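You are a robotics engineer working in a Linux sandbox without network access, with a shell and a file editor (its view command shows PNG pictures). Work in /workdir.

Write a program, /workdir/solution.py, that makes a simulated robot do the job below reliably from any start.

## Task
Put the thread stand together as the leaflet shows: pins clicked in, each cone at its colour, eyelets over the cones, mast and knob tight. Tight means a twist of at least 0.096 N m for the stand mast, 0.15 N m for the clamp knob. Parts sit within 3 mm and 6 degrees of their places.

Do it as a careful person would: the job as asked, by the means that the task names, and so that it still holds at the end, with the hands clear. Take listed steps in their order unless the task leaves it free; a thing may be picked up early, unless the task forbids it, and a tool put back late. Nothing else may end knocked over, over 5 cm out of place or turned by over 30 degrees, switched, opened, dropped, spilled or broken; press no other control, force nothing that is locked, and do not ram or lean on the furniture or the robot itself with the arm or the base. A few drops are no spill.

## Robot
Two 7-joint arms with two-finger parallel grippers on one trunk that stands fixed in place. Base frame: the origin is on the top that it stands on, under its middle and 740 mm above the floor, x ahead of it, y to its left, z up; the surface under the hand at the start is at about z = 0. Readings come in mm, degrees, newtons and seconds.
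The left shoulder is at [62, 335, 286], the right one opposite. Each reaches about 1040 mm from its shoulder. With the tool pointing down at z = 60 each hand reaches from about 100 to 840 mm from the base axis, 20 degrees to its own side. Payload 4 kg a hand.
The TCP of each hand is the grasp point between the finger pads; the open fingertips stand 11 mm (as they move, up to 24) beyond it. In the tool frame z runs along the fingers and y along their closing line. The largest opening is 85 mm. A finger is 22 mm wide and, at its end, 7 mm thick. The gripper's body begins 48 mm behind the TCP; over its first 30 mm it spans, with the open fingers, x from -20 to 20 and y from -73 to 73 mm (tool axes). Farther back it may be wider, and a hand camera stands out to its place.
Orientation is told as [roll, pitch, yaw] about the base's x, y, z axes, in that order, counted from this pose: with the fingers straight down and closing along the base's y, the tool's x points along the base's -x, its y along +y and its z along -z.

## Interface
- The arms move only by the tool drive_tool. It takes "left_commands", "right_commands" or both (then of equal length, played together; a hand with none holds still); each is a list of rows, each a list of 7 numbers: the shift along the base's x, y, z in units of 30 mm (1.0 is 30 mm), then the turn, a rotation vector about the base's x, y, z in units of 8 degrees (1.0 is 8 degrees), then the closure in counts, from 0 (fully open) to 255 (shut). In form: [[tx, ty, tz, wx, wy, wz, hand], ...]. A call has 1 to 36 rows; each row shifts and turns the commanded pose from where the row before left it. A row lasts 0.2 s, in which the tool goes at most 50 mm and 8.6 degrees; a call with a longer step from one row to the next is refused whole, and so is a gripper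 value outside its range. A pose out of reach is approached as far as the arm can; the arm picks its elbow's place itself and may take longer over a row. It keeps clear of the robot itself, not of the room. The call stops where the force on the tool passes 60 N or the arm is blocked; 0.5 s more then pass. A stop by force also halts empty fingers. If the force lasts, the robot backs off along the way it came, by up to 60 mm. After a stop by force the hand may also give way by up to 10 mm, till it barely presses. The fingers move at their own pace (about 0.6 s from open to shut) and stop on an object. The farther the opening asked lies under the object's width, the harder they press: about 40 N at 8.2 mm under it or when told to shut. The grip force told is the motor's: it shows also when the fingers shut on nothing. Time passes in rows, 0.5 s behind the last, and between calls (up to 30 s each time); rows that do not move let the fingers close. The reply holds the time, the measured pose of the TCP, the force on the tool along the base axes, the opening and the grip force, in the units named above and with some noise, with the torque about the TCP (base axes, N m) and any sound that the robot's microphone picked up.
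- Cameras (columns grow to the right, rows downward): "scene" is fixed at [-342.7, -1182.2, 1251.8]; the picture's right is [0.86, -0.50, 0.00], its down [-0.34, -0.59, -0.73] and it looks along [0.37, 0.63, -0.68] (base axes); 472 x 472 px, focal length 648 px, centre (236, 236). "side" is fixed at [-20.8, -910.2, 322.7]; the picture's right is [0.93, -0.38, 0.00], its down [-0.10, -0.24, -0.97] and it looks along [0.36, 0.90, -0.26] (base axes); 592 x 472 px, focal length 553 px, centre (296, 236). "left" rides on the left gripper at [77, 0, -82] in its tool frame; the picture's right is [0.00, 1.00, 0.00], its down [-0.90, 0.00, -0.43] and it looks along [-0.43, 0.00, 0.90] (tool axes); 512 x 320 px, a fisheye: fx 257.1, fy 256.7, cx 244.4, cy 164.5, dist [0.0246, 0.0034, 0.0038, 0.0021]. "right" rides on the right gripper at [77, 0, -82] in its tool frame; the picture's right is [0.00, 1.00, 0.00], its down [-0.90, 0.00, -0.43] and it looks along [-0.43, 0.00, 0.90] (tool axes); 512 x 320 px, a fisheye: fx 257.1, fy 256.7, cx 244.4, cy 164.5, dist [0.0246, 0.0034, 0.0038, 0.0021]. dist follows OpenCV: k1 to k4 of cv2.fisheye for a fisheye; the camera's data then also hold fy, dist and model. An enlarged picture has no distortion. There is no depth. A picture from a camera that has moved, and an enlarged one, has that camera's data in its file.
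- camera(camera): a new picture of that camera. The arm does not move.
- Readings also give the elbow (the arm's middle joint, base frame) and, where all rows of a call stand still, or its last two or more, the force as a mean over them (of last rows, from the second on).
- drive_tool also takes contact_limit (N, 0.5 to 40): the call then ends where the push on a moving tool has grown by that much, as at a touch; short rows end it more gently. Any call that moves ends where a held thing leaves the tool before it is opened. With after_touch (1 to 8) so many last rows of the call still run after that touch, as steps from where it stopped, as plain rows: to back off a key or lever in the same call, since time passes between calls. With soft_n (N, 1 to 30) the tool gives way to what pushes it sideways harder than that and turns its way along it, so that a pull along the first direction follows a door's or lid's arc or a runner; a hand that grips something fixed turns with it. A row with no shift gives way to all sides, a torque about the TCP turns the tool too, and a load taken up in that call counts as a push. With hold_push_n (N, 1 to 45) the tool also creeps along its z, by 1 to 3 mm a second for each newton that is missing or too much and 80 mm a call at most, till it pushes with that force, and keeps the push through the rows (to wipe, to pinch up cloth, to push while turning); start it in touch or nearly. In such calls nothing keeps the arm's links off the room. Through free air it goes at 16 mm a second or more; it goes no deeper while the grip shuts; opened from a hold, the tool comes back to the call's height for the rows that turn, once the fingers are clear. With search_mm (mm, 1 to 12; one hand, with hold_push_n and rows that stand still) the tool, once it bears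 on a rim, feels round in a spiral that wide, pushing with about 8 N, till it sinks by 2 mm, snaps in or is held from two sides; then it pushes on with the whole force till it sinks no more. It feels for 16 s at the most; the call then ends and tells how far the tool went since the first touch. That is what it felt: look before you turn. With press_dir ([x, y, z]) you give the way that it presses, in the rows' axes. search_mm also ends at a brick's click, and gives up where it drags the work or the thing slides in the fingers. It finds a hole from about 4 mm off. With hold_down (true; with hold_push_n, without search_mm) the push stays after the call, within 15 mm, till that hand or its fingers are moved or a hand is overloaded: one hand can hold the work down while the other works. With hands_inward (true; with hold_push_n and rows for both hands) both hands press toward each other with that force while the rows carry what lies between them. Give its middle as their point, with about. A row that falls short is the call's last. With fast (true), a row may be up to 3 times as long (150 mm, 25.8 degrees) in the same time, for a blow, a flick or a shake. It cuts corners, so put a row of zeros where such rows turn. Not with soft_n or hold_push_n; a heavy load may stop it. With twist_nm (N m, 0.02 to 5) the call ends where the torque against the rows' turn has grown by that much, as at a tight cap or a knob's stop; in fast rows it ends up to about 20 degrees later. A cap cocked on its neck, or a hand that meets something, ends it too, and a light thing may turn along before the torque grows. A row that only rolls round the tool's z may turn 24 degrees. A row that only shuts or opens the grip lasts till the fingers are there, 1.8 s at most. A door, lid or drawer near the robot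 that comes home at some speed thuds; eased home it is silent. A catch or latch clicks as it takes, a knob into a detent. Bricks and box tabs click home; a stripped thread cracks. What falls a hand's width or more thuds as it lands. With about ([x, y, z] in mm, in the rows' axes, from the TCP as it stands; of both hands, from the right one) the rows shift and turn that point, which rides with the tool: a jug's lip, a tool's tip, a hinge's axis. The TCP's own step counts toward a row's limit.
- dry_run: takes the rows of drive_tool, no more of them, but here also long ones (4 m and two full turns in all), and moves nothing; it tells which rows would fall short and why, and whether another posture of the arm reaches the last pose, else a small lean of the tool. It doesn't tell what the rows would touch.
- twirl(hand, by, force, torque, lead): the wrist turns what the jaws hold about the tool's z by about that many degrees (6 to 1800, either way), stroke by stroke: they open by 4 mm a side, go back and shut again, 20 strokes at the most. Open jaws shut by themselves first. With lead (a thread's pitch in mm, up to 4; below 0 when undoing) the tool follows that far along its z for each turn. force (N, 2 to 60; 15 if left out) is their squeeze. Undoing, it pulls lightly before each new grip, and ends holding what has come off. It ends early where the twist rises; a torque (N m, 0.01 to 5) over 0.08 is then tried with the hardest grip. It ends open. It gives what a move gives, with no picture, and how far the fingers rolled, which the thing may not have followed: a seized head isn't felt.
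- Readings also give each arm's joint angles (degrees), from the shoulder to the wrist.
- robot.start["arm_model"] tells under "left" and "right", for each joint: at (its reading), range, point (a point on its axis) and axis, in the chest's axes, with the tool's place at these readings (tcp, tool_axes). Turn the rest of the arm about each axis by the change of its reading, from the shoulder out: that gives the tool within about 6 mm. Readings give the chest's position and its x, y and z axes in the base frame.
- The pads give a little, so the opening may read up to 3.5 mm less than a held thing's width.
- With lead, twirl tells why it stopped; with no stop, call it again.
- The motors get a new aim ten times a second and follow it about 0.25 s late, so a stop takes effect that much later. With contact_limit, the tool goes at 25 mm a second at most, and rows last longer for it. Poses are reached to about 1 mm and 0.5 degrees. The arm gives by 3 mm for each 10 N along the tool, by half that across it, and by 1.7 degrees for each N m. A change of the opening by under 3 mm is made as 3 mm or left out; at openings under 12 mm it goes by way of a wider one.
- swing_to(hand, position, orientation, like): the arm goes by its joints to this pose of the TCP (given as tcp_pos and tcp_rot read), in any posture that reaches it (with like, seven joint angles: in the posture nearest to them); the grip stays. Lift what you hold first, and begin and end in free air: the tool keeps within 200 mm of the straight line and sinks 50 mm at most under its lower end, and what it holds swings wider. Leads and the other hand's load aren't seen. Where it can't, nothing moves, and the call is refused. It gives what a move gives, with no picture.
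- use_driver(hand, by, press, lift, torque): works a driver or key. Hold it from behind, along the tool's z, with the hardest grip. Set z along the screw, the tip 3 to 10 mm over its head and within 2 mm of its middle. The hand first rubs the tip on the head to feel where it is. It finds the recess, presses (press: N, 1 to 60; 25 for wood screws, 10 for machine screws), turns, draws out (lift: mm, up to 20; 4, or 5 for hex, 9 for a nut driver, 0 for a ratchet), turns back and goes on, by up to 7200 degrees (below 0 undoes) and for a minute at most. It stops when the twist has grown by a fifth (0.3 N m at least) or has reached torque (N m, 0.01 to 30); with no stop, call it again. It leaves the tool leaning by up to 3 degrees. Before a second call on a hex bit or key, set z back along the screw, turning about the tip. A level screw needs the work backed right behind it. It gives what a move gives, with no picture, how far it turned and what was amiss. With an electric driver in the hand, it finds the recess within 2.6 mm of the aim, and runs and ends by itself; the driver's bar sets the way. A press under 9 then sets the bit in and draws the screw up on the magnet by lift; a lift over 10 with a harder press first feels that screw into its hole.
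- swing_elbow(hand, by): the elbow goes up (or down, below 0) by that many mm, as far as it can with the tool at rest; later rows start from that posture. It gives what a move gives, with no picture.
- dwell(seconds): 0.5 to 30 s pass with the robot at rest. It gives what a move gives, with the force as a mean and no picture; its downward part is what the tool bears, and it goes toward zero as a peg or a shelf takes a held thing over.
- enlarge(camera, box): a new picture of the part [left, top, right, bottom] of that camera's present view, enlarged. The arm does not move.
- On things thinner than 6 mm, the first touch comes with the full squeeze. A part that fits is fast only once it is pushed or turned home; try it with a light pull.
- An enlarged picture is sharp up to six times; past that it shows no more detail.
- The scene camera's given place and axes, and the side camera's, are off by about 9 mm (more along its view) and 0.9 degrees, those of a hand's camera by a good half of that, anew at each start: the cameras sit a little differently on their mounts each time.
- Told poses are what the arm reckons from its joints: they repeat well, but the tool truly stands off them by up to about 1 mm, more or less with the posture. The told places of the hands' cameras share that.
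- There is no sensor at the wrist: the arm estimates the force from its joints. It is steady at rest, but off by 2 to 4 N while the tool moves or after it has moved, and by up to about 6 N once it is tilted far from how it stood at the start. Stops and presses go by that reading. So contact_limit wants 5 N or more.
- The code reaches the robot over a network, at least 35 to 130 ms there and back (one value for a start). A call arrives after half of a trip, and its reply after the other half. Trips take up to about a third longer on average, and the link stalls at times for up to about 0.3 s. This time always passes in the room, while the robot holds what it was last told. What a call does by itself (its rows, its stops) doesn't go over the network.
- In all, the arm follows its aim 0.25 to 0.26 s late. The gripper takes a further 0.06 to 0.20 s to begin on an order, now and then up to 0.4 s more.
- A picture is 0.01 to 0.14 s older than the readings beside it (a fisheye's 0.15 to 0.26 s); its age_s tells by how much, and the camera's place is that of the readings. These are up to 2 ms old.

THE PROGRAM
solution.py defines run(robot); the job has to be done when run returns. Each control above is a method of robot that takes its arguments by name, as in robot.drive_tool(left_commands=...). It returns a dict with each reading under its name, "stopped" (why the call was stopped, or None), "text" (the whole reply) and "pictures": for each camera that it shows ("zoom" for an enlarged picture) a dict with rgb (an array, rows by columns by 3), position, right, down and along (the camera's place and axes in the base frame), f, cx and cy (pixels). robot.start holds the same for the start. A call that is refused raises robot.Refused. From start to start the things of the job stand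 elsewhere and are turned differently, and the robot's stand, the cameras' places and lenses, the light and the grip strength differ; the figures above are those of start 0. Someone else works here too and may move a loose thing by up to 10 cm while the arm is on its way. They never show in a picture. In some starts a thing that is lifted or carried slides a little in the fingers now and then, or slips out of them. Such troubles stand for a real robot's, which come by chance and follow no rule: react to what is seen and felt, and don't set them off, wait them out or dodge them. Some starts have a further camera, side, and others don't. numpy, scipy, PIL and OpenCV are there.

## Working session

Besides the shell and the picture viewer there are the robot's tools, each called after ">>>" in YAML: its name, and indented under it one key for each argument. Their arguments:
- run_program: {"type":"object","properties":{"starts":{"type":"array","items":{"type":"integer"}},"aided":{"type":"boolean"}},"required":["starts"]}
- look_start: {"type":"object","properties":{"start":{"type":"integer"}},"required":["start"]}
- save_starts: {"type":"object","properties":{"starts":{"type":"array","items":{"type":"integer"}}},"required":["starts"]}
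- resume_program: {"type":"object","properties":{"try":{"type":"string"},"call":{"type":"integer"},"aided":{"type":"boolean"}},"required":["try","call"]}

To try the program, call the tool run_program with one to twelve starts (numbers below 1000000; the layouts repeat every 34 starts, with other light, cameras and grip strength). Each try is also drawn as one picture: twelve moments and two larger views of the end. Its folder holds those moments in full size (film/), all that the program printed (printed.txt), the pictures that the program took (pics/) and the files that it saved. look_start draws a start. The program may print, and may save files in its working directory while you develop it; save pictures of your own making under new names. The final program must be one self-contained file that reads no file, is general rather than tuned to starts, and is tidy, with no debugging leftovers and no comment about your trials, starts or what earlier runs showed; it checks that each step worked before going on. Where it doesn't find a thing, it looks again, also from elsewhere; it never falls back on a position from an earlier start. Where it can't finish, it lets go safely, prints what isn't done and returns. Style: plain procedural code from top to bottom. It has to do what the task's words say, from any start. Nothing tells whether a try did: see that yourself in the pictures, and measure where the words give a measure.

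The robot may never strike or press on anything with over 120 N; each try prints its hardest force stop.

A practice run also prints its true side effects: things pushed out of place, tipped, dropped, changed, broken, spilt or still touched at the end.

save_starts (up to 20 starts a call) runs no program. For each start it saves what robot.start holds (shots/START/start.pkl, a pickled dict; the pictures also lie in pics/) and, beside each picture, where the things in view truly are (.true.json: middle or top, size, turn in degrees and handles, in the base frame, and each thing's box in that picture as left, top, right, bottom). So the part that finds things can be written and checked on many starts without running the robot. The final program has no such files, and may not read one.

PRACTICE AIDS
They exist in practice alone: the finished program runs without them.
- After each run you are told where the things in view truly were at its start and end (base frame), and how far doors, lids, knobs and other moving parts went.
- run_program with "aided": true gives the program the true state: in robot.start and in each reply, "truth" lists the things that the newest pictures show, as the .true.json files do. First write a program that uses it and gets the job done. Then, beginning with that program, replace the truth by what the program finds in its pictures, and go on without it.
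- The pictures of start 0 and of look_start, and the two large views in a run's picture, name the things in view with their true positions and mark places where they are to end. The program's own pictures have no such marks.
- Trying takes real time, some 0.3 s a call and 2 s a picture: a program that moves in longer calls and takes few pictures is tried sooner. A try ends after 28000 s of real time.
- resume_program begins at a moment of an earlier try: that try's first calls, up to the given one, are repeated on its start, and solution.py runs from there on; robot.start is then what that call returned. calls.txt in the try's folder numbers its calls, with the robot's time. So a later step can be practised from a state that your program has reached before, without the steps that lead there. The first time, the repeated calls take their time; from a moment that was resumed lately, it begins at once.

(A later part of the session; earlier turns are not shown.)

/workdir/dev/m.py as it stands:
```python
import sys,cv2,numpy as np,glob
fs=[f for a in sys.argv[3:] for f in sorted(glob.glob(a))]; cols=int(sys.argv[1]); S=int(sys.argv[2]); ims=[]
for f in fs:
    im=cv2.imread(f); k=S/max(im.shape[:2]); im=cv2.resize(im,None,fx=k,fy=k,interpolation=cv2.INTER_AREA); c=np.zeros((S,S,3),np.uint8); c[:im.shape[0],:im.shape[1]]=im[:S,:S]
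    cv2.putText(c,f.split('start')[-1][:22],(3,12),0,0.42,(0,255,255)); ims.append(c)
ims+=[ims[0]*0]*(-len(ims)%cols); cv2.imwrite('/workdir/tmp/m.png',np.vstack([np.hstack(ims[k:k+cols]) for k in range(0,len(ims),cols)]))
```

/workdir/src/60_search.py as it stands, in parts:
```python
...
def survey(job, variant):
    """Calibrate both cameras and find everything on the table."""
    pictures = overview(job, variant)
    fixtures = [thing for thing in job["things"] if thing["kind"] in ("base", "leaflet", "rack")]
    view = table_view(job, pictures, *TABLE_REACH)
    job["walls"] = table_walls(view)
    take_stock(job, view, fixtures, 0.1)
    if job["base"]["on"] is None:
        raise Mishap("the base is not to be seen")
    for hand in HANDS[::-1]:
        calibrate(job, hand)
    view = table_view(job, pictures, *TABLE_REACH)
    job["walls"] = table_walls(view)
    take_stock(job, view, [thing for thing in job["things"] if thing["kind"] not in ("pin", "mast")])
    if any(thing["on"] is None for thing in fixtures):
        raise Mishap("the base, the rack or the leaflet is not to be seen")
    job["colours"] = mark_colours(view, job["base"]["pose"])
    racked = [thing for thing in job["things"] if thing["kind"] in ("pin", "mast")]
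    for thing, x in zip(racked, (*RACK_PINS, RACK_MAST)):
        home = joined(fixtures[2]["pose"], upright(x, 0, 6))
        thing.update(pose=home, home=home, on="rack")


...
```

>>> run_program:
  starts: [12,2,8,4,1,6,7,10,30,11]
  aided: true

```text
start 12: the program ran to its end; ended at 777 s after 461 calls; force stops 0; side effects: none; picture: runs/032_start12/film.png
truly, at the start (base frame, mm): stand base middle [337.0, -27.0, 17.0], turned -92.0 degrees; felt pad middle [575.0, -385.0, 5.0], turned 65.0 degrees; cone insert middle [369.0, 356.0, 22.0], turned -126.0 degrees; thread cone middle [528.0, 378.0, 54.0], turned -151.0 degrees; felt pad middle [315.0, -307.0, 5.0], turned -118.0 degrees; cone insert middle [183.0, -53.0, 22.0], turned -50.0 degrees; thread cone middle [383.0, 232.0, 54.0], turned 1.0 degrees; felt pad middle [202.0, -167.0, 5.0], turned 148.0 degrees; cone insert middle [212.0, 227.0, 22.0], turned -132.0 degrees; thread cone middle [214.0, 368.0, 54.0], turned 19.0 degrees; felt pad middle [172.0, -296.0, 5.0], turned -39.0 degrees; cone insert middle [324.0, 507.0, 22.0], turned -148.0 degrees; thread cone middle [528.0, 193.0, 54.0], turned -151.0 degrees; guide bar middle [484.0, -13.0, 5.0], turned -99.0 degrees; spool pin middle [495.0, -210.0, 56.0], turned 0.0 degrees; spool pin middle [495.0, -255.0, 56.0], turned 0.0 degrees
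truly, at the end (base frame, mm): stand base middle [337.0, -27.0, 17.0], turned -92.0 degrees; felt pad middle [320.0, -147.0, 25.0], turned 153.0 degrees; cone insert middle [369.0, 356.0, 22.0], turned -126.0 degrees; thread cone middle [528.0, 378.0, 54.0], turned -151.0 degrees; felt pad middle [324.0, 14.0, 25.0], turned -105.0 degrees; cone insert middle [183.0, -53.0, 22.0], turned -50.0 degrees; thread cone middle [383.0, 232.0, 54.0], turned 1.0 degrees; felt pad middle [327.0, 94.0, 25.0], turned -171.0 degrees; cone insert middle [212.0, 227.0, 22.0], turned -132.0 degrees; thread cone middle [214.0, 368.0, 54.0], turned 19.0 degrees; felt pad middle [322.0, -67.0, 25.0], turned -86.0 degrees; cone insert middle [324.0, 507.0, 22.0], turned -148.0 degrees; thread cone middle [528.0, 193.0, 54.0], turned -151.0 degrees; guide bar middle [484.0, -13.0, 5.0], turned -99.0 degrees; spool pin middle [327.0, 94.0, 55.0], turned -32.0 degrees; spool pin middle [325.0, 14.0, 55.0], turned -32.0 degrees
the pad at the green mark: the pad is not where it was; the pad at the yellow mark: the pad is not where it was; the pad at the yellow mark: the pad is not where it was real 727

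start 2: the program ran to its end; ended at 627 s after 411 calls; force stops 0; side effects: none; picture: runs/032_start2/film.png
truly, at the start (base frame, mm): stand base middle [335.0, 80.0, 17.0], turned -90.0 degrees; felt pad middle [290.0, -293.0, 5.0], turned -124.0 degrees; cone insert middle [204.0, 188.0, 22.0], turned -39.0 degrees; thread cone middle [366.0, 535.0, 54.0], turned 103.0 degrees; felt pad middle [625.0, -297.0, 5.0], turned 156.0 degrees; cone insert middle [154.0, 277.0, 22.0], turned 62.0 degrees; thread cone middle [366.0, 306.0, 54.0], turned 84.0 degrees; felt pad middle [354.0, -183.0, 5.0], turned -168.0 degrees; cone insert middle [196.0, 123.0, 22.0], turned -46.0 degrees; thread cone middle [163.0, 434.0, 54.0], turned -14.0 degrees; felt pad middle [285.0, -439.0, 5.0], turned -68.0 degrees; cone insert middle [280.0, 294.0, 22.0], turned 51.0 degrees; thread cone middle [476.0, 302.0, 54.0], turned 166.0 degrees; guide bar middle [470.0, 108.0, 5.0], turned -87.0 degrees; spool pin middle [495.0, -110.0, 56.0], turned 0.0 degrees; spool pin middle [495.0, -155.0, 56.0], turned 0.0 degrees
truly, at the end (base frame, mm): stand base middle [335.0, 80.0, 17.0], turned -90.0 degrees; felt pad middle [321.0, 120.0, 25.0], turned -111.0 degrees; cone insert middle [204.0, 188.0, 22.0], turned -39.0 degrees; thread cone middle [366.0, 535.0, 54.0], turned 103.0 degrees; felt pad middle [321.0, 39.0, 25.0], turned 171.0 degrees; cone insert middle [154.0, 277.0, 22.0], turned 62.0 degrees; thread cone middle [366.0, 306.0, 54.0], turned 84.0 degrees; felt pad middle [321.0, 201.0, 25.0], turned -153.0 degrees; cone insert middle [196.0, 123.0, 22.0], turned -46.0 degrees; thread cone middle [163.0, 434.0, 54.0], turned -14.0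 degrees; felt pad middle [321.0, -41.0, 25.0], turned 11.0 degrees; cone insert middle [280.0, 294.0, 22.0], turned 51.0 degrees; thread cone middle [476.0, 302.0, 54.0], turned 166.0 degrees; guide bar middle [470.0, 108.0, 5.0], turned -87.0 degrees; spool pin middle [321.0, 201.0, 55.0], turned -30.0 degrees; spool pin middle [321.0, 120.0, 55.0], turned -30.0 degrees
the pad at the blue mark: the pad is not where it was real 649

start 8: the program ran to its end; ended at 533 s after 356 calls; force stops 0; side effects: none; picture: runs/032_start8/film.png
truly, at the start (base frame, mm): stand base middle [335.0, -20.0, 17.0], turned -90.0 degrees; felt pad middle [549.0, -305.0, 5.0], turned 81.0 degrees; cone insert middle [341.0, 472.0, 22.0], turned -48.0 degrees; thread cone middle [452.0, 392.0, 54.0], turned 85.0 degrees; felt pad middle [187.0, -46.0, 5.0], turned -68.0 degrees; cone insert middle [235.0, 379.0, 22.0], turned 176.0 degrees; thread cone middle [470.0, 212.0, 54.0], turned 50.0 degrees; felt pad middle [427.0, -355.0, 5.0], turned 138.0 degrees; cone insert middle [172.0, 292.0, 22.0], turned -95.0 degrees; thread cone middle [333.0, 357.0, 54.0], turned 10.0 degrees; felt pad middle [255.0, -246.0, 5.0], turned -129.0 degrees; cone insert middle [229.0, 208.0, 22.0], turned 134.0 degrees; thread cone middle [569.0, 279.0, 54.0], turned -34.0 degrees; guide bar middle [459.0, -1.0, 5.0], turned -88.0 degrees; spool pin middle [495.0, -210.0, 56.0], turned 0.0 degrees; spool pin middle [495.0, -255.0, 56.0], turned 0.0 degrees
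truly, at the end (base frame, mm): stand base middle [335.0, -20.0, 17.0], turned -90.0 degrees; felt pad middle [321.0, -141.0, 25.0], turned 124.0 degrees; cone insert middle [341.0, 472.0, 22.0], turned -48.0 degrees; thread cone middle [452.0, 392.0, 54.0], turned 85.0 degrees; felt pad middle [321.0, 100.0, 25.0], turned -36.0 degrees; cone insert middle [235.0, 379.0, 22.0], turned 176.0 degrees; thread cone middle [470.0, 212.0, 54.0], turned 50.0 degrees; felt pad middle [321.0, -59.0, 25.0], turned 49.0 degrees; cone insert middle [172.0, 292.0, 22.0], turned -95.0 degrees; thread cone middle [333.0, 357.0, 54.0], turned 10.0 degrees; felt pad middle [321.0, 20.0, 25.0], turned -122.0 degrees; cone insert middle [229.0, 208.0, 22.0], turned 134.0 degrees; thread cone middle [569.0, 279.0, 54.0], turned -34.0 degrees; guide bar middle [459.0, -1.0, 5.0], turned -88.0 degrees; spool pin middle [321.0, 101.0, 55.0], turned -30.0 degrees; spool pin middle [321.0, 21.0, 55.0], turned -30.0 degrees
 real 586

start 4: the program ran to its end; ended at 541 s after 359 calls; force stops 0; side effects: none; picture: runs/032_start4/film.png
truly, at the start (base frame, mm): stand base middle [304.0, 101.0, 17.0], turned -78.0 degrees; felt pad middle [387.0, -127.0, 5.0], turned -77.0 degrees; cone insert middle [606.0, 329.0, 22.0], turned 113.0 degrees; thread cone middle [506.0, 515.0, 54.0], turned 61.0 degrees; felt pad middle [364.0, -243.0, 5.0], turned 33.0 degrees; cone insert middle [479.0, 409.0, 22.0], turned -65.0 degrees; thread cone middle [467.0, 245.0, 54.0], turned -5.0 degrees; felt pad middle [149.0, -385.0, 5.0], turned -172.0 degrees; cone insert middle [219.0, 345.0, 22.0], turned 115.0 degrees; thread cone middle [302.0, 494.0, 54.0],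 turned -104.0 degrees; felt pad middle [413.0, -363.0, 5.0], turned -154.0 degrees; cone insert middle [539.0, 332.0, 22.0], turned 60.0 degrees; thread cone middle [418.0, 338.0, 54.0], turned -10.0 degrees; guide bar middle [470.0, 64.0, 5.0], turned 82.0 degrees; spool pin middle [495.0, -160.0, 56.0], turned 0.0 degrees; spool pin middle [495.0, -205.0, 56.0], turned 0.0 degrees
truly, at the end (base frame, mm): stand base middle [304.0, 101.0, 17.0], turned -78.0 degrees; felt pad middle [266.0, 216.0, 25.0], turned -67.0 degrees; cone insert middle [606.0, 329.0, 22.0], turned 113.0 degrees; thread cone middle [506.0, 515.0, 54.0], turned 61.0 degrees; felt pad middle [282.0, 138.0, 25.0], turned 52.0 degrees; cone insert middle [479.0, 409.0, 22.0], turned -65.0 degrees; thread cone middle [467.0, 245.0, 54.0], turned -5.0 degrees; felt pad middle [315.0, -20.0, 25.0], turned 168.0 degrees; cone insert middle [219.0, 345.0, 22.0], turned 115.0 degrees; thread cone middle [302.0, 494.0, 54.0], turned -104.0 degrees; felt pad middle [299.0, 59.0, 25.0], turned -158.0 degrees; cone insert middle [539.0, 332.0, 22.0], turned 60.0 degrees; thread cone middle [418.0, 338.0, 54.0], turned -10.0 degrees; guide bar middle [470.0, 64.0, 5.0], turned 82.0 degrees; spool pin middle [266.0, 215.0, 55.0], turned -18.0 degrees; spool pin middle [282.0, 138.0, 55.0], turned -18.0 degrees
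 real 583

start 1: the program ran to its end; ended at 485 s after 290 calls; force stops 0; side effects: none; picture: runs/032_start1/film.png
truly, at the start (base frame, mm): stand base middle [288.0, 71.0, 17.0], turned -90.0 degrees; felt pad middle [74.0, -197.0, 5.0], turned 18.0 degrees; cone insert middle [305.0, 367.0, 22.0], turned -55.0 degrees; thread cone middle [469.0, 471.0, 54.0], turned -38.0 degrees; felt pad middle [180.0, -327.0, 5.0], turned -16.0 degrees; cone insert middle [150.0, 93.0, 22.0], turned -27.0 degrees; thread cone middle [266.0, 293.0, 54.0], turned 8.0 degrees; felt pad middle [218.0, -211.0, 5.0], turned 3.0 degrees; cone insert middle [150.0, 1.0, 22.0], turned -178.0 degrees; thread cone middle [168.0, 283.0, 54.0], turned 26.0 degrees; felt pad middle [112.0, -79.0, 5.0], turned -171.0 degrees; cone insert middle [150.0, 374.0, 22.0], turned -102.0 degrees; thread cone middle [430.0, 311.0, 54.0], turned -108.0 degrees; guide bar middle [416.0, 30.0, 5.0], turned 84.0 degrees; spool pin middle [445.0, -160.0, 56.0], turned 0.0 degrees; spool pin middle [445.0, -205.0, 56.0], turned 0.0 degrees
truly, at the end (base frame, mm): stand base middle [288.0, 71.0, 17.0], turned -90.0 degrees; felt pad middle [74.0, -197.0, 5.0], turned 18.0 degrees; cone insert middle [305.0, 367.0, 22.0], turned -55.0 degrees; thread cone middle [469.0, 471.0, 54.0], turned -38.0 degrees; felt pad middle [180.0, -327.0, 5.0], turned -16.0 degrees; cone insert middle [150.0, 93.0, 22.0], turned -27.0 degrees; thread cone middle [266.0, 293.0, 54.0], turned 8.0 degrees; felt pad middle [218.0, -211.0, 5.0], turned 3.0 degrees; cone insert middle [150.0, 1.0, 22.0], turned -178.0 degrees; thread cone middle [168.0, 283.0, 54.0], turned 26.0 degrees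; felt pad middle [112.0, -79.0, 5.0], turned -171.0 degrees; cone insert middle [150.0, 374.0, 22.0], turned -102.0 degrees; thread cone middle [430.0, 311.0, 54.0], turned -108.0 degrees; guide bar middle [416.0, 30.0, 5.0], turned 84.0 degrees; spool pin middle [275.0, 191.0, 55.0], turned -15.0 degrees; spool pin middle [274.0, 111.0, 55.0], turned -30.0 degrees
the pin at the blue mark: the pin slipped out of the right hand; the pin at the blue mark: the left hand has no clear way; the pin at the blue mark: the left hand has no clear way; the pin at the blue mark: the left hand has no clear way; the pin at the blue mark: the left hand has no clear way; the pin at the blue mark: the left hand has no clear way; the pin at the blue mark: the left hand has no clear way; the pin at the blue mark: the left hand has no clear way; FAILED the pin at the blue ma real 519

start 6: the program ran to its end; ended at 546 s after 359 calls; force stops 0; side effects: none; picture: runs/032_start6/film.png
truly, at the start (base frame, mm): stand base middle [285.0, 30.0, 17.0], turned -90.0 degrees; felt pad middle [353.0, -416.0, 5.0], turned -29.0 degrees; cone insert middle [202.0, 246.0, 22.0], turned -160.0 degrees; thread cone middle [449.0, 381.0, 54.0], turned 179.0 degrees; felt pad middle [282.0, -303.0, 5.0], turned 39.0 degrees; cone insert middle [315.0, 254.0, 22.0], turned 97.0 degrees; thread cone middle [396.0, 277.0, 54.0], turned -5.0 degrees; felt pad middle [76.0, -229.0, 5.0], turned -73.0 degrees; cone insert middle [138.0, 43.0, 22.0], turned 39.0 degrees; thread cone middle [207.0, 504.0, 54.0], turned -169.0 degrees; felt pad middle [231.0, -207.0, 5.0], turned -113.0 degrees; cone insert middle [489.0, 264.0, 22.0], turned -163.0 degrees; thread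 cone middle [272.0, 374.0, 54.0], turned 41.0 degrees; guide bar middle [430.0, 33.0, 5.0], turned -80.0 degrees; spool pin middle [445.0, -160.0, 56.0], turned 0.0 degrees; spool pin middle [445.0, -205.0, 56.0], turned 0.0 degrees
truly, at the end (base frame, mm): stand base middle [285.0, 30.0, 17.0], turned -90.0 degrees; felt pad middle [271.0, -10.0, 25.0], turned 73.0 degrees; cone insert middle [202.0, 246.0, 22.0], turned -160.0 degrees; thread cone middle [449.0, 381.0, 54.0], turned 179.0 degrees; felt pad middle [271.0, 70.0, 25.0], turned 71.0 degrees; cone insert middle [315.0, 254.0, 22.0], turned 97.0 degrees; thread cone middle [396.0, 277.0, 54.0], turned -5.0 degrees; felt pad middle [271.0, -90.0, 25.0], turned -160.0 degrees; cone insert middle [138.0, 43.0, 22.0], turned 39.0 degrees; thread cone middle [207.0, 504.0, 54.0], turned -169.0 degrees; felt pad middle [272.0, 150.0, 25.0], turned -74.0 degrees; cone insert middle [489.0, 264.0, 22.0], turned -163.0 degrees; thread cone middle [272.0, 374.0, 54.0], turned 41.0 degrees; guide bar middle [430.0, 33.0, 5.0], turned -80.0 degrees; spool pin middle [272.0, 150.0, 55.0], turned -30.0 degrees; spool pin middle [272.0, 70.0, 55.0], turned -30.0 degrees
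 real 563

start 7: the program ran to its end; ended at 805 s after 506 calls; force stops 0; side effects: none; picture: runs/032_start7/film.png
truly, at the start (base frame, mm): stand base middle [326.0, 104.0, 17.0], turned -93.0 degrees; felt pad middle [655.0, -180.0, 5.0], turned -49.0 degrees; cone insert middle [194.0, 106.0, 22.0], turned -103.0 degrees; thread cone middle [468.0, 556.0, 54.0], turned -145.0 degrees; felt pad middle [276.0, -294.0, 5.0], turned -166.0 degrees; cone insert middle [161.0, 180.0, 22.0], turned -170.0 degrees; thread cone middle [461.0, 332.0, 54.0], turned -4.0 degrees; felt pad middle [296.0, -138.0, 5.0], turned 114.0 degrees; cone insert middle [263.0, 343.0, 22.0], turned 104.0 degrees; thread cone middle [227.0, 494.0, 54.0], turned -95.0 degrees; felt pad middle [153.0, -12.0, 5.0], turned -90.0 degrees; cone insert middle [312.0, 424.0, 22.0], turned -64.0 degrees; thread cone middle [522.0, 429.0, 54.0], turned 123.0 degrees; guide bar middle [489.0, 100.0, 5.0], turned -88.0 degrees; spool pin middle [495.0, -110.0, 56.0], turned 0.0 degrees; spool pin middle [495.0, -155.0, 56.0], turned 0.0 degrees
truly, at the end (base frame, mm): stand base middle [326.0, 104.0, 17.0], turned -93.0 degrees; felt pad middle [315.0, 145.0, 25.0], turned 68.0 degrees; cone insert middle [194.0, 106.0, 22.0], turned -103.0 degrees; thread cone middle [468.0, 556.0, 54.0], turned -145.0 degrees; felt pad middle [310.0, 64.0, 25.0], turned -142.0 degrees; cone insert middle [161.0, 180.0, 22.0], turned -170.0 degrees; thread cone middle [461.0, 332.0, 54.0], turned -4.0 degrees; felt pad middle [319.0, 224.0, 25.0], turned 137.0 degrees; cone insert middle [263.0, 343.0, 22.0], turned 104.0 degrees; thread cone middle [227.0, 494.0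, 54.0], turned -95.0 degrees; felt pad middle [305.0, -16.0, 25.0], turned -131.0 degrees; cone insert middle [312.0, 424.0, 22.0], turned -64.0 degrees; thread cone middle [522.0, 429.0, 54.0], turned 123.0 degrees; guide bar middle [489.0, 100.0, 5.0], turned -88.0 degrees; spool pin middle [319.0, 224.0, 55.0], turned 72.0 degrees; spool pin middle [315.0, 145.0, 55.0], turned -34.0 degrees
the pad at the red mark: the pad missed its pin; the pad at the red mark: the pad missed its pin real 838

start 10: the program ran to its end; ended at 714 s after 443 calls; force stops 0; side effects: none; picture: runs/032_start10/film.png
truly, at the start (base frame, mm): stand base middle [331.0, -148.0, 17.0], turned -84.0 degrees; felt pad middle [149.0, -441.0, 5.0], turned -158.0 degrees; cone insert middle [169.0, 23.0, 22.0], turned -70.0 degrees; thread cone middle [553.0, 324.0, 54.0], turned 42.0 degrees; felt pad middle [183.0, -338.0, 5.0], turned -57.0 degrees; cone insert middle [279.0, 151.0, 22.0], turned 101.0 degrees; thread cone middle [468.0, 105.0, 54.0], turned 0.0 degrees; felt pad middle [602.0, -423.0, 5.0], turned 27.0 degrees; cone insert middle [171.0, -119.0, 22.0], turned -50.0 degrees; thread cone middle [326.0, 345.0, 54.0], turned 132.0 degrees; felt pad middle [304.0, -462.0, 5.0], turned -151.0 degrees; cone insert middle [250.0, 290.0, 22.0], turned -89.0 degrees; thread cone middle [432.0, 203.0, 54.0], turned -110.0 degrees; guide bar middle [467.0, -74.0, 5.0], turned -92.0 degrees; spool pin middle [495.0, -310.0, 56.0], turned 0.0 degrees; spool pin middle [495.0, -355.0, 56.0], turned 0.0 degrees
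truly, at the end (base frame, mm): stand base middle [331.0, -148.0, 17.0], turned -84.0 degrees; felt pad middle [322.0, -190.0, 25.0], turned -47.0 degrees; cone insert middle [169.0, 23.0, 22.0], turned -70.0 degrees; thread cone middle [553.0, 324.0, 54.0], turned 42.0 degrees; felt pad middle [313.0, -109.0, 25.0], turned -80.0 degrees; cone insert middle [279.0, 151.0, 22.0], turned 101.0 degrees; thread cone middle [468.0, 105.0, 54.0], turned 0.0 degrees; felt pad middle [330.0, -269.0, 25.0], turned 80.0 degrees; cone insert middle [171.0, -119.0, 22.0], turned -50.0 degrees; thread cone middle [326.0, 345.0, 54.0], turned 132.0 degrees; felt pad middle [304.0, -31.0, 25.0], turned -72.0 degrees; cone insert middle [250.0, 290.0, 22.0], turned -89.0 degrees; thread cone middle [432.0, 203.0, 54.0], turned -110.0 degrees; guide bar middle [467.0, -74.0, 5.0], turned -92.0 degrees; spool pin middle [314.0, -110.0, 55.0], turned 37.0 degrees; spool pin middle [304.0, -31.0, 56.0], turned 142.0 degrees
the pad at the red mark: the pad slipped out of the right hand; the pad at the yellow mark: the pad slipped out of the right hand real 722

start 30: the program ran to its end; ended at 544 s after 357 calls; force stops 0; side effects: none; picture: runs/032_start30/film.png
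truly, at the start (base frame, mm): stand base middle [347.0, -127.0, 17.0], turned -91.0 degrees; felt pad middle [220.0, -240.0, 5.0], turned -124.0 degrees; cone insert middle [532.0, 122.0, 22.0], turned 65.0 degrees; thread cone middle [346.0, 351.0, 54.0], turned -70.0 degrees; felt pad middle [323.0, -464.0, 5.0], turned -17.0 degrees; cone insert middle [142.0, 233.0, 22.0], turned 160.0 degrees; thread cone middle [416.0, 110.0, 54.0], turned -79.0 degrees; felt pad middle [373.0, -374.0, 5.0], turned -81.0 degrees; cone insert middle [438.0, 322.0, 22.0], turned -88.0 degrees; thread cone middle [241.0, 180.0, 54.0], turned 28.0 degrees; felt pad middle [300.0, -621.0, 5.0], turned -109.0 degrees; cone insert middle [243.0, -13.0, 22.0], turned 4.0 degrees; thread cone middle [380.0, 192.0, 54.0], turned -104.0 degrees; guide bar middle [464.0, -100.0, 5.0], turned -90.0 degrees; spool pin middle [495.0, -310.0, 56.0], turned 0.0 degrees; spool pin middle [495.0, -355.0, 56.0], turned 0.0 degrees
truly, at the end (base frame, mm): stand base middle [347.0, -128.0, 17.0], turned -91.0 degrees; felt pad middle [335.0, -7.0, 25.0], turned -126.0 degrees; cone insert middle [532.0, 122.0, 22.0], turned 65.0 degrees; thread cone middle [346.0, 351.0, 54.0], turned -70.0 degrees; felt pad middle [332.0, -247.0, 25.0], turned 74.0 degrees; cone insert middle [142.0, 233.0, 22.0], turned 160.0 degrees; thread cone middle [416.0, 110.0, 54.0], turned -79.0 degrees; felt pad middle [333.0, -168.0, 25.0], turned -34.0 degrees; cone insert middle [438.0, 322.0, 22.0], turned -88.0 degrees; thread cone middle [241.0, 180.0, 54.0], turned 28.0 degrees; felt pad middle [334.0, -87.0, 25.0], turned -34.0 degrees; cone insert middle [243.0, -13.0, 22.0], turned 4.0 degrees;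 thread cone middle [380.0, 192.0, 54.0], turned -104.0 degrees; guide bar middle [464.0, -100.0, 5.0], turned -90.0 degrees; spool pin middle [334.0, -88.0, 55.0], turned 44.0 degrees; spool pin middle [335.0, -7.0, 55.0], turned 134.0 degrees
 real 573

start 11: the program ran to its end; ended at 558 s after 361 calls; force stops 0; side effects: none; picture: runs/032_start11/film.png
truly, at the start (base frame, mm): stand base middle [222.0, 62.0, 17.0], turned 51.0 degrees; felt pad middle [383.0, -441.0, 5.0], turned 161.0 degrees; cone insert middle [524.0, 15.0, 22.0], turned -151.0 degrees; thread cone middle [469.0, 488.0, 54.0], turned 1.0 degrees; felt pad middle [387.0, -189.0, 5.0], turned -25.0 degrees; cone insert middle [250.0, 280.0, 22.0], turned -57.0 degrees; thread cone middle [387.0, 323.0, 54.0], turned 86.0 degrees; felt pad middle [595.0, -259.0, 5.0], turned 164.0 degrees; cone insert middle [522.0, 219.0, 22.0], turned 4.0 degrees; thread cone middle [335.0, 418.0, 54.0], turned -128.0 degrees; felt pad middle [433.0, -285.0, 5.0], turned 8.0 degrees; cone insert middle [157.0, 265.0, 22.0], turned -173.0 degrees; thread cone middle [466.0, 398.0, 54.0], turned 167.0 degrees; guide bar middle [432.0, 118.0, 5.0], turned -87.0 degrees; spool pin middle [495.0, -110.0, 56.0], turned 0.0 degrees; spool pin middle [495.0, -155.0, 56.0], turned 0.0 degrees
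truly, at the end (base frame, mm): stand base middle [222.0, 62.0, 17.0], turned 51.0 degrees; felt pad middle [258.0, 85.0, 25.0], turned -88.0 degrees; cone insert middle [524.0, 15.0, 22.0], turned -151.0 degrees; thread cone middle [469.0, 488.0, 54.0], turned 1.0 degrees; felt pad middle [208.0, 22.0, 25.0], turned -51.0 degrees; cone insert middle [250.0, 280.0, 22.0], turned -57.0 degrees; thread cone middle [387.0, 323.0, 54.0], turned 86.0 degrees; felt pad middle [157.0, -40.0, 25.0], turned 168.0 degrees; cone insert middle [522.0, 219.0, 22.0], turned 4.0 degrees; thread cone middle [335.0, 418.0, 54.0], turned -128.0 degrees; felt pad middle [309.0, 146.0, 25.0], turned -164.0 degrees; cone insert middle [157.0, 265.0, 22.0], turned -173.0 degrees; thread cone middle [466.0, 398.0, 54.0], turned 167.0 degrees; guide bar middle [432.0, 118.0, 5.0], turned -87.0 degrees; spool pin middle [157.0, -40.0, 55.0], turned -9.0 degrees; spool pin middle [208.0, 22.0, 55.0], turned -24.0 degrees
 real 579
```

```bash
cd /workdir; for s in 12 2 8 4 6 7 10 30 11; do echo $s $(grep -E "PADTRY|ease [2-9]" runs/032_start$s/log.txt | sed -E 's/^\[[0-9 ]+\] +//; s/PADTRY //; s/ [lr] \[.*//; s/ight//; s/eft//; s/share //; s/the pad //' | tr '\n' ';'); done; W=150 dev/L 032_start1 | awk '/===== the pin at the blue/{f=1} f' | head -30
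```

```text
12 l 0 y 1.5 ok 0.99;l 0 y 1.5 ok 0.98;l 0 y 1.4 ok 0.94;r 0 y 0.5 ok 0.98;
2 l 0 y 0.9 ok 0.97;ease 3 53.6 1.5;l 0 y 0.8 ok 0.95;r 0 y -0.3 ok 0.98;ease 5 53.6 2.4;r 0 y -0.3 ok 0.98;
8 l 0 y 0.6 ok 0.89;l 0 y 0.6 ok 0.98;l 0 y 0.7 ok 0.93;r 0 y -0.6 ok 0.99;
4 r 0 y -0.7 ok 0.96;l 0 y 0.0 ok 0.99;l 0 y 0.1 ok 0.51;r 0 y -0.6 ok 0.98;
6 l 0 y 0.8 ok 0.96;l 0 y 0.8 ok 0.98;r 0 y 0.3 ok 0.99;l 0 y 0.9 ok 0.39;
7 l 0 y -1.4 MISS missed its pin;l 1 y -1.4 MISS missed its pin;l 2 y -1.4 ok 0.80;r 0 y -0.2 ok 0.99;l 0 y -1.4 ok 0.97;l 0 y -1.4 ok 0.95;
10 ease 7 52.4 0.0;r 0 y 0.0 ok 0.99;l 0 y 1.1 ok 0.89;r 0 y 0.1 ok 1.00;r 0 y -0.2 ok 0.98;
30 ease 3 54.0 1.5;l 0 y 0.5 ok 0.40;r 0 y -0.9 ok 0.97;r 0 y -0.9 ok 0.98;r 0 y -0.8 ok 0.97;
11 r 0 y 0.5 ok 0.98;l 0 y 0.3 ok 0.93;r 0 y 0.6 ok 0.97;l 0 y 0.1 ok 1.00;
[206 319] ===== the pin at the blue mark
[206 319] plan pin seat 20.4 right cpu 0
[206 319] PICK pin right [444.9 -294.9 6. ] yaw,pitch [-135. -0.]
[207 319] dry_r r [273.6 29.5 164.2] [-0.1 -0.5 -120.1] F[-0.9 -0.7 -0.8] op 23.6/0.0 q[50, 25, -12, 103, 6, 52, -5] ['every row is in reach']
[209 323] fit pin [443.7 -294.7 6. ] -90.1 d [-1.2 0.2 0. ] share 0.85
[210 329] drive r [443.9 -294.4 106. ] [0. 0. -134.9] F[0.1 0.2 2. ] op 27.6/0.0 q[3, 26, -2, 114, 1, 38, 38] []
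[211 329] fit pin [443.7 -294.9 6. ] -90.1 d [-0. -0.1 0. ] share 0.84
[212 331] drive r [443.4 -294.7 93.9] [0. 0. -134.9] F[-0.2 -0.4 1.3] op 27.6/0.0 q[3, 28, -2, 115, 1, 36, 38] []
[216 337] held pin [-0. 0.6 88.1] d [-0.1 0.6 0.2] tilt 0.3 share 0.89 true off [164.4 -407. 96.6] tilt 0
[216 337] picked r [443.3 -294.6 189. ] [0. 0. -135.4] F[-1.1 -1.6 -0.9] op 8.0/21.9 q[2, 18, -2, 108, 1, 53, 38]
[217 337] dry_r r [443.3 -294.6 189. ] [0. 0. -135.4] F[-1.1 -1.6 -0.9] op 8.0/21.9 q[2, 18, -2, 108, 1, 53, 38] ['every row is in reach']
[218 340] drive r [331.4 -94.4 218.2] [0. 0.4 -123.8] F[-0.2 -1.5 0.7] op 0.0/17.1 q[29, 13, -14, 109, 3, 57, 11] ['heard: thud', 'stopped in row 9 (r
[220 343] PRINT the pin at the blue mark: the pin slipped out of the right hand
[220 343] FIND AGAIN pin
[221 343] dry_r r [331.4 -94.4 218.2] [0. 0.4 -123.8] F[-0.1 -1.5 0.4] op 24.0/0.0 q[29, 13, -14, 109, 3, 57, 11] ['every row is in reach']
[224 348] dry_r r [304.4 -197.1 307.6] [-14.8 -1.4 126.1] F[-1. -0.2 -0.5] op 85.2/0.0 q[14, -13, -6, 119, -7, 60, -71] ['every row is in reach']
[227 352] dry_r r [370. -61.7 230.1] [-0.1 -0.1 -138.9] F[-0.9 -1.5 0. ] op 85.2/0.1 q[28, 19, -16, 98, 6, 62, -5] ['every row is in reach']
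[229 357] free pin [443.6 -294.3 6. ] -90.1 tilt 0.0 d [-1.3 0.6 0. ] share 0.18
[229 357] free pin [273.5 -50.4 5.1] -90.4 tilt 0.0 d [1.1 -0.6 0. ] share 0.27
[229 357] SPOTF pin (array([335.2, -132.7, 23.5]), 126, 90) 0.51 cpu 6
[230 357] dry_r r [288.8 -53. 320.1] [0.1 0.2 -44.5] F[0. -1.2 0. ] op 85.2/0.0 q[19, 9, -36, 95, 5, 76, 78] ['every row is in reach']
[232 369] swing r [379.4 -214. 430.9] [-0.1 0.2 -160.1] F[0. -0.8 -0.1] op 85.2/0.0 q[14, 3, -5, 79, 0, 96, 0] []
[233 369] dry_r r [379.4 -214. 430.9] [-0.1 0.2 -160.1] F[0. -0.8 -0.1] op 85.2/0.0 q[14, 3, -5, 79, 0, 96, 0] ['every row is in reach']
[236 373] dry_r r [284.2 -196. 307.4] [-15. -1.6 129.5] F[-1. 0.2 1.4] op 85.2/0.0 q[13, -16, -7, 121, -9, 61, -68] ['every row is in reach']
[239 378] dry_r r [348.3 -51.5 319.7] [0.2 0.4 -136.2] F[-1. -1.6 0.8] op 85.2/0.1 q[30, 13, -17, 89, 4, 77, -4] ['every row is in reach']
[241 382] SPOTF pin (array([335.5, -132.9, 25.3]), 121, 85) 0.25 cpu 7
[242 382] dry_r r [259.9 -53.1 319.4] [0. -0.2 -40.8] F[0. -0.2 -0.1] op 85.2/0.1 q[24, 6, -33, 98, 4, 76, 80] ['every row is in reach']
[244 394] dry_r l [297. 496.5 470.8] [0.1 -0.2 -145.2] F[-0.6 -0.2 -1.2] op 85.2/0.1 q[27, -6, 55, 79, 5, 104, -6] ['every row is in reach']
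[246 400] swing l [379.2 446.3 430.1] [-0.1 0.2 -159.9] F[-0.3 0.2 0.6] op 85.2/0.0 q[-11, 3, 9, 80, 0, 96, 0] []
[247 400] dry_r l [379.2 446.3 430.1] [-0.1 0.2 -159.9] F[-0.3 0.2 0.6] op 85.2/0.0 q[-11, 3, 9, 80, 0, 96, 0] ['every row is in reach']
```

```bash
cd /workdir && W=170 dev/L 032_start1 | awk '/===== the pin at the blue/{f=1} f' | tail -n +31 | grep -v "every row" | head -30; grep -E "SPOTF|spot" runs/032_start1/log.txt | tail -4; python3 dev/m.py 3 500 runs/032_start1/o229_spot.jpg runs/032_start1/o241_spot.jpg runs/032_start1/film/$(ls runs/032_start1/film | tail -1)
```

```text
[278 437] SPOTF pin (array([-102.3, 579.1, 2.5]), -78, 78) 0.34 cpu 17
[285 470] free pin [440.9 -298.9 6. ] -90.1 tilt 0.0 d [-4. -4. 0.] share 0.00
[285 470] SPOTF pin (array([-106.2, 591.5, 3.5]), -90, 90) 0.90 cpu 1
[290 484] SPOTF pin (array([-215.1, 598.2, 30.2]), 179, 106) 0.54 cpu 1
[290 484] found table [-215.1 598.2 30.2] 106
[290 484] plan pin seat 154.9 left cpu 1
[290 484] PICK pin left [-215.1 598.2 30.2] yaw,pitch [-0.9 -35. ]
[290 484] PRINT the pin at the blue mark: the left hand has no clear way
[290 484] plan pin seat 191.9 left cpu 1
[290 484] PICK pin left [-215.1 598.2 30.2] yaw,pitch [-0.9 -35. ]
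[290 484] PRINT the pin at the blue mark: the left hand has no clear way
[290 484] plan pin seat 228.9 left cpu 1
[290 484] PICK pin left [-215.1 598.2 30.2] yaw,pitch [-0.9 -35. ]
[290 484] PRINT the pin at the blue mark: the left hand has no clear way
[290 484] plan pin seat 265.9 left cpu 1
[290 484] PICK pin left [-215.1 598.2 30.2] yaw,pitch [-0.9 -35. ]
[290 484] PRINT the pin at the blue mark: the left hand has no clear way
[290 484] plan pin seat 302.9 left cpu 1
[290 484] PICK pin left [-215.1 598.2 30.2] yaw,pitch [-0.9 -35. ]
[290 484] PRINT the pin at the blue mark: the left hand has no clear way
[290 484] plan pin seat 339.9 left cpu 1
[290 484] PICK pin left [-215.1 598.2 30.2] yaw,pitch [-0.9 -35. ]
[290 484] PRINT the pin at the blue mark: the left hand has no clear way
[290 484] plan pin seat 376.9 left cpu 1
[290 484] PICK pin left [-215.1 598.2 30.2] yaw,pitch [-0.9 -35. ]
[290 484] PRINT the pin at the blue mark: the left hand has no clear way
[290 484] PRINT FAILED the pin at the blue mark
[241 382] SPOTF pin (array([ 335.5, -132.9,   25.3]), 121, 85) 0.25 cpu 7
[278 437] SPOTF pin (array([-102.3,  579.1,    2.5]), -78, 78) 0.34 cpu 17
[285 470] SPOTF pin (array([-106.2,  591.5,    3.5]), -90, 90) 0.90 cpu 1
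[290 484] SPOTF pin (array([-215.1,  598.2,   30.2]), 179, 106) 0.54 cpu 1
```

View /workdir/tmp/m.png

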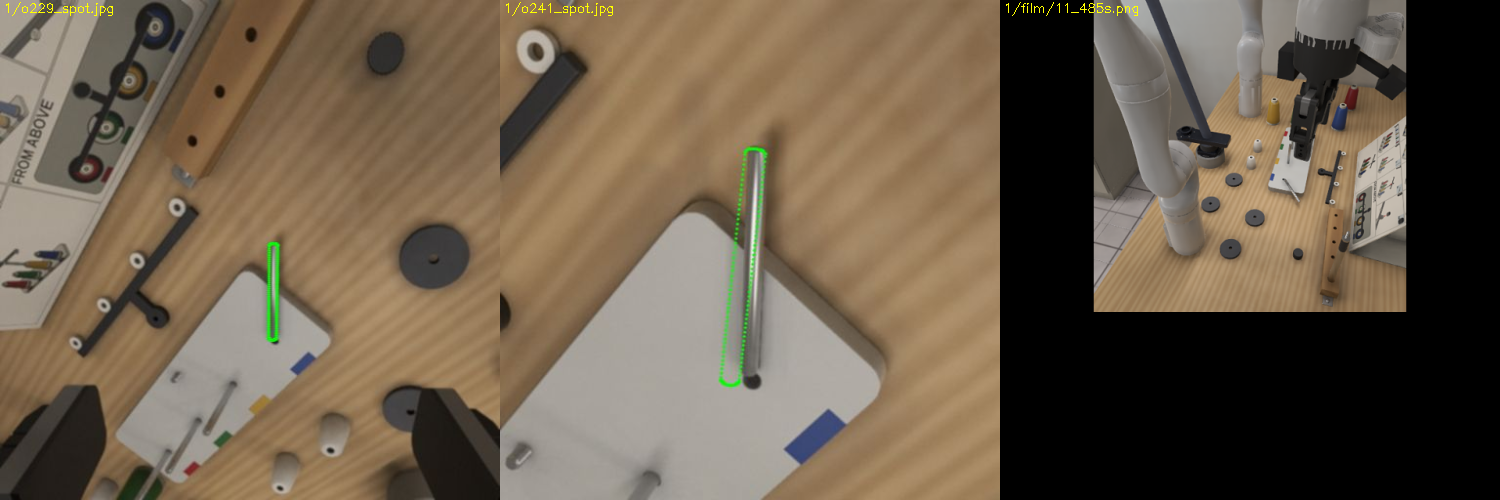

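```bash
cd /workdir && cat dev/d5.py; cat dev/x2.py; ls runs/02[67]_*/view*.pkl runs/032_*/view*.pkl | wc -l; nproc
```

```text
exec(open('/workdir/dev/off.py').read())
TN={'pad':'felt pad','insert':'cone insert','bar':'guide bar','cone':'thread cone','pin':'spool pin','mast':'mast','knob':'knob'}
ims=[]
for s in map(int,sys.argv[1:]):
    D=pickle.load(open(f'/workdir/runs/025_start{s}/drop.pkl','rb')); job=D['job']; tags=sorted({p['tag'] for p in D['P'] if p['tag'].startswith('round')})
    pts=[out_of(job['base']['pose'],A([0,14,0.]))]+[d[1] for d in D['drops'] if d[0] in('pin','mast','knob')]; kinds=[None]+[d[0] for d in D['drops'] if d[0] in('pin','mast','knob')]
    lost=sorted([t for t in job['things'] if t['on'] is None and t['pose'] is not None],key=lambda t:['bar','cone','pad','mast','knob','insert','pin'].index(t['kind'].split()[-1]))
    for th in lost:
        k=th['kind']; k0=k.split()[-1]; at=th['pose'][0]; i=min(map(lambda t:int(t[5:]),tags),key=lambda i:np.linalg.norm((pts[i]-at)[:2]))
        far=np.linalg.norm((pts[i]-at)[:2])>130 or k0=='cone'
        P=[p for p in D['P'] if (p['tag'].startswith('over') if far else p['tag']==f'round{i}')]; t0=time.time(); R=500 if far else 260
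        v=table_view(job,P,at-R,at+R,obstacles(job,[job['base']])); pose,sure=spot(job,v,k,obstacles(job),True)
        if pose is None: print(s,k,None); continue
        if sure>.4: th.update(pose=pose,on='table')
        c=out_of(pose,A([0,0,SHAPES[k]['blocks'][0,5]/2]) if k!='bar' else A([0,-25.75,5])); T=[t for t in D['truth'] if TN[k0] in t['name']]
        t=min(T,key=lambda t:np.linalg.norm(t['centre']-c)) if T else None
        print(s,len(ims),k0,'far'*int(far),c.round(),'tilt %.0f sure %.2f'%(np.degrees(np.arccos(np.clip(pose[1][2,2],-1,1))),sure),t and f"{(c-t['centre']).round()} {t['tilt']}",'%.0fs'%(time.time()-t0))
        p=min(P,key=lambda p:np.linalg.norm((project(camera_of(p,job['mount'][p['hand']]),c)-[244,130])*[1,1.5])); u,w=project(camera_of(p,job['mount'][p['hand']]),c)
        if k0 in('pin','insert','mast'): ims.append(cv2.getRectSubPix(overlay(job,p,SHAPES[k],pose),(150,150),(float(np.clip(u,0,511)),float(np.clip(w,0,319)))))
mont(ims,9,scale=1.1,path=f'/workdir/tmp/m{sys.argv[1]}.png')


def dev_run(robot):
    job=new_job(robot); raise_hands(job); survey(job,0); rng=np.random.default_rng(int(abs(robot.start['left_tcp_pos'][0])*10)); drops=[]
    first=True
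    for kind,seat in [('pin',[-120,0,5.]),('pad',[-40,0,20.]),('insert',[40,0,29.]),('red cone',[-120,0,29.]),('knob',[0,56,230.]),('pin',[120,0,5.]),('insert',[120,0,29.]),('yellow cone',[40,0,29.]),('pad',[120,0,20.]),('bar',[0,56,220.]),('mast',[0,56,20.])]:
        try:
            seat=A(seat); plans=[(*plan(job,t,seat),t) for t in job['things'] if t['kind']==kind and t['on']]
            cost,hand,picking,placing,thing=min(plans,key=lambda e:e[0])
            if hand is None: continue
            ease_arm(job,hand); make_room(job,hand,picking+placing); _pick(job,hand,thing,picking)
            if len(drops)<4:
                P=[tool_pose(job,hand)[0]]
                for k in range(6): drive(job,hand,[],still=1); P.append(tool_pose(job,hand)[0])
                log('CREEP',hand,' '.join(str(p-P[-1]) for p in P[:-1]))
            job['aim'][hand]=None; poses=route(job,hand,placing[-1]); n=max(1,int(len(poses)*rng.uniform(.1,1.)))
            drive(job,hand,poses[:n])
            if len(drops)<4:
                P=[tool_pose(job,hand)[0]]
                for k in range(6): drive(job,hand,[],still=1); P.append(tool_pose(job,hand)[0])
                log('CREEP2',hand,' '.join(str(p-P[-1]) for p in P[:-1]))
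            job['closure'][hand]=closure_for(grip_of(thing)['open']); drive(job,hand,poses[n:n+3] or poses[-1:],still=3)
            thing.update(pose=pose_of(job,thing),on=None); drops.append((kind,thing['pose'][0])); log('DROP',kind,thing['pose'][0])
            nudge(job,hand,60*UP)
        except Mishap as m: log('mishap',kind,m); job['aim']={h:None for h in HANDS}
    for h in HANDS: set_opening(job,h,85.)
    P=[]; truth={}
    for v in (0,1):
        try:
            for p in overview(job,v): P.append(dict(slim(p),tag=f'over{v}'))
        except Mishap as m: log('mishap',m)
    b=out_of(job['base']['pose'],A([0,14,0.]))
    for i,pt in enumerate([b]+[d[1] for d in drops if d[0] in('pin','mast','knob')]):
        try:
            hand=min(HANDS,key=lambda h:np.linalg.norm(job['shoulder'][h]-pt))
            for p in look_round(job,hand,pt): P.append(dict(slim(p),tag=f'round{i}'))
        except Mishap as m: log('mishap',m)
    for h in HANDS: travel(job,h,from_polar(job,h,0.,290.,780.))
    r=robot.camera(camera='scene')
    pickle.dump(dict(P=P,drops=drops,truth=r.get('truth'),job={k:v for k,v in job.items() if k not in('robot',)}),open('drop.pkl','wb'))
    log('=====','end'); pickle.dump({k:v for k,v in job.items() if k!='robot'},open(f'job{CALLS[0]:03d}.pkl','wb'))
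454
2
```

```bash
cd /workdir && for r in 024 026 027 032; do for f in runs/${r}_start*/log.txt; do n=$(grep -E "thud" $f | wc -l); p=$(grep -E "PRINT.*(slipped|not where|not to be)" $f | sed -E 's/.*: the //; s/ out of.*//; s/ is not where it was/ moved?/; s/ is not to be / not /' | sort | uniq -c | tr -s ' \n' ' '); [ "$n$p" != "0" ] && echo $(echo $f | cut -d/ -f2) thuds $n $p; done; done; W=140 dev/L 032_start12 | grep -B3 -A12 "not where" | grep -E "PICK|fit pad|PRINT|found|SPOT" | head -16
```

```text
024_start1 thuds 0 2 pad slipped
024_start13 thuds 1 2 pad slipped
024_start6 thuds 1 2 green cone not found 1 green cone slipped
026_start1 thuds 0 4 pad slipped
026_start10 thuds 0 2 pad not found 4 pad not seen at its seat
026_start15 thuds 0 1 pad moved?
026_start29 thuds 0 1 pad moved?
026_start30 thuds 0 1 insert moved? 1 insert not found 1 insert not seen at its seat
026_start5 thuds 0 1 pad moved?
026_start6 thuds 1 1 pad moved? 1 pad not found 1 pad not seen at its seat 1 pin slipped
026_start8 thuds 0 1 pad moved? 3 pad slipped
027_start1 thuds 0 11 pad not found 1 pad not seen at its seat
027_start10 thuds 0 2 pad moved? 5 pad not found 5 pad not seen at its seat
027_start21 thuds 0 1 pad moved? 6 pad not seen at its seat
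027_start22 thuds 0 5 pad not found 3 pad not seen at its seat
027_start23 thuds 0 8 pad not found 1 pad not seen at its seat
027_start30 thuds 0 2 pad moved? 5 pad not found 5 pad not seen at its seat
027_start6 thuds 0 8 pad not found 1 pad not seen at its seat
027_start8 thuds 0 1 pad moved? 5 pad not found 3 pad not seen at its seat
032_start1 thuds 1 1 pin slipped
032_start10 thuds 0 2 pad slipped
032_start12 thuds 0 3 pad moved?
032_start2 thuds 0 1 pad moved?
[249 394] PICK pad left [202. -166.3 0. ] yaw,pitch [90. -0.]
[252 400] fit pad [196.6 -167.3 0. ] 0.0 d [-5.4 -1. 0. ] share 0.00
[252 400] PRINT the pad at the green mark: the pad is not where it was
[267 431] SPOTF pad (array([315. , -307.2, 0. ]), 0, 0) 0.97 cpu 1
[267 431] found table [315. -307.2 0. ] 0
[303 496] PICK pad left [202. -166.3 0. ] yaw,pitch [90. -0.]
[306 502] fit pad [194.9 -175.2 0. ] 0.0 d [-7.1 -8.8 0. ] share 0.00
[306 502] PRINT the pad at the yellow mark: the pad is not where it was
[321 533] SPOTF pad (array([172.1, -296.6, 0. ]), 0, 0) 0.96 cpu 1
[321 533] found table [172.1 -296.6 0. ] 0
[323 542] PICK pad left [202. -166.3 0. ] yaw,pitch [120. -0.]
[327 551] fit pad [204.6 -175.3 0. ] 0.0 d [2.6 -9. 0. ] share 0.00
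[327 551] PRINT the pad at the yellow mark: the pad is not where it was
[342 581] SPOTF pad (array([30.5, -12.8, 7.8]), 117, 16) 0.08 cpu 2
```

```bash
cd /workdir && for r in 032_start12 032_start2 026_start15 026_start29 026_start8 027_start21; do echo $r $(grep "spot pad" runs/$r/log.txt | head -4 | sed -E 's/.*array\(\[//; s/\]\).*\) / /; s/ cpu.*//; s/ +//g' | tr '\n' ' '); done
```

```text
032_start12 202.,-166.3,0.0.96 202.,-166.3,0.0.96 202.,-166.3,0.0.96 202.,-166.3,0.0.96
032_start2 354.9,-181.7,0.0.95 291.2,-291.5,0.0.95 626.,-294.9,0.0.94 626.,-294.9,0.0.94
026_start15 169.9,-261.1,0.1.01 310.3,-268.8,0.1.00 353.2,-167.7,0.0.97 161.4,-89.4,0.0.96
026_start29 411.1,-131.3,0.0.99 372.4,-356.4,0.0.99 91.5,-181.5,0.0.97 257.,-282.9,0.0.97
026_start8 186.2,-45.2,0.0.98 426.6,-354.2,0.0.98 253.5,-245.6,0.0.97 547.8,-304.,0.0.96
027_start21 96.9,-215.9,0.0.99 220.,-246.3,0.0.99 314.,-389.6,0.0.96 314.,-389.6,0.0.96
```

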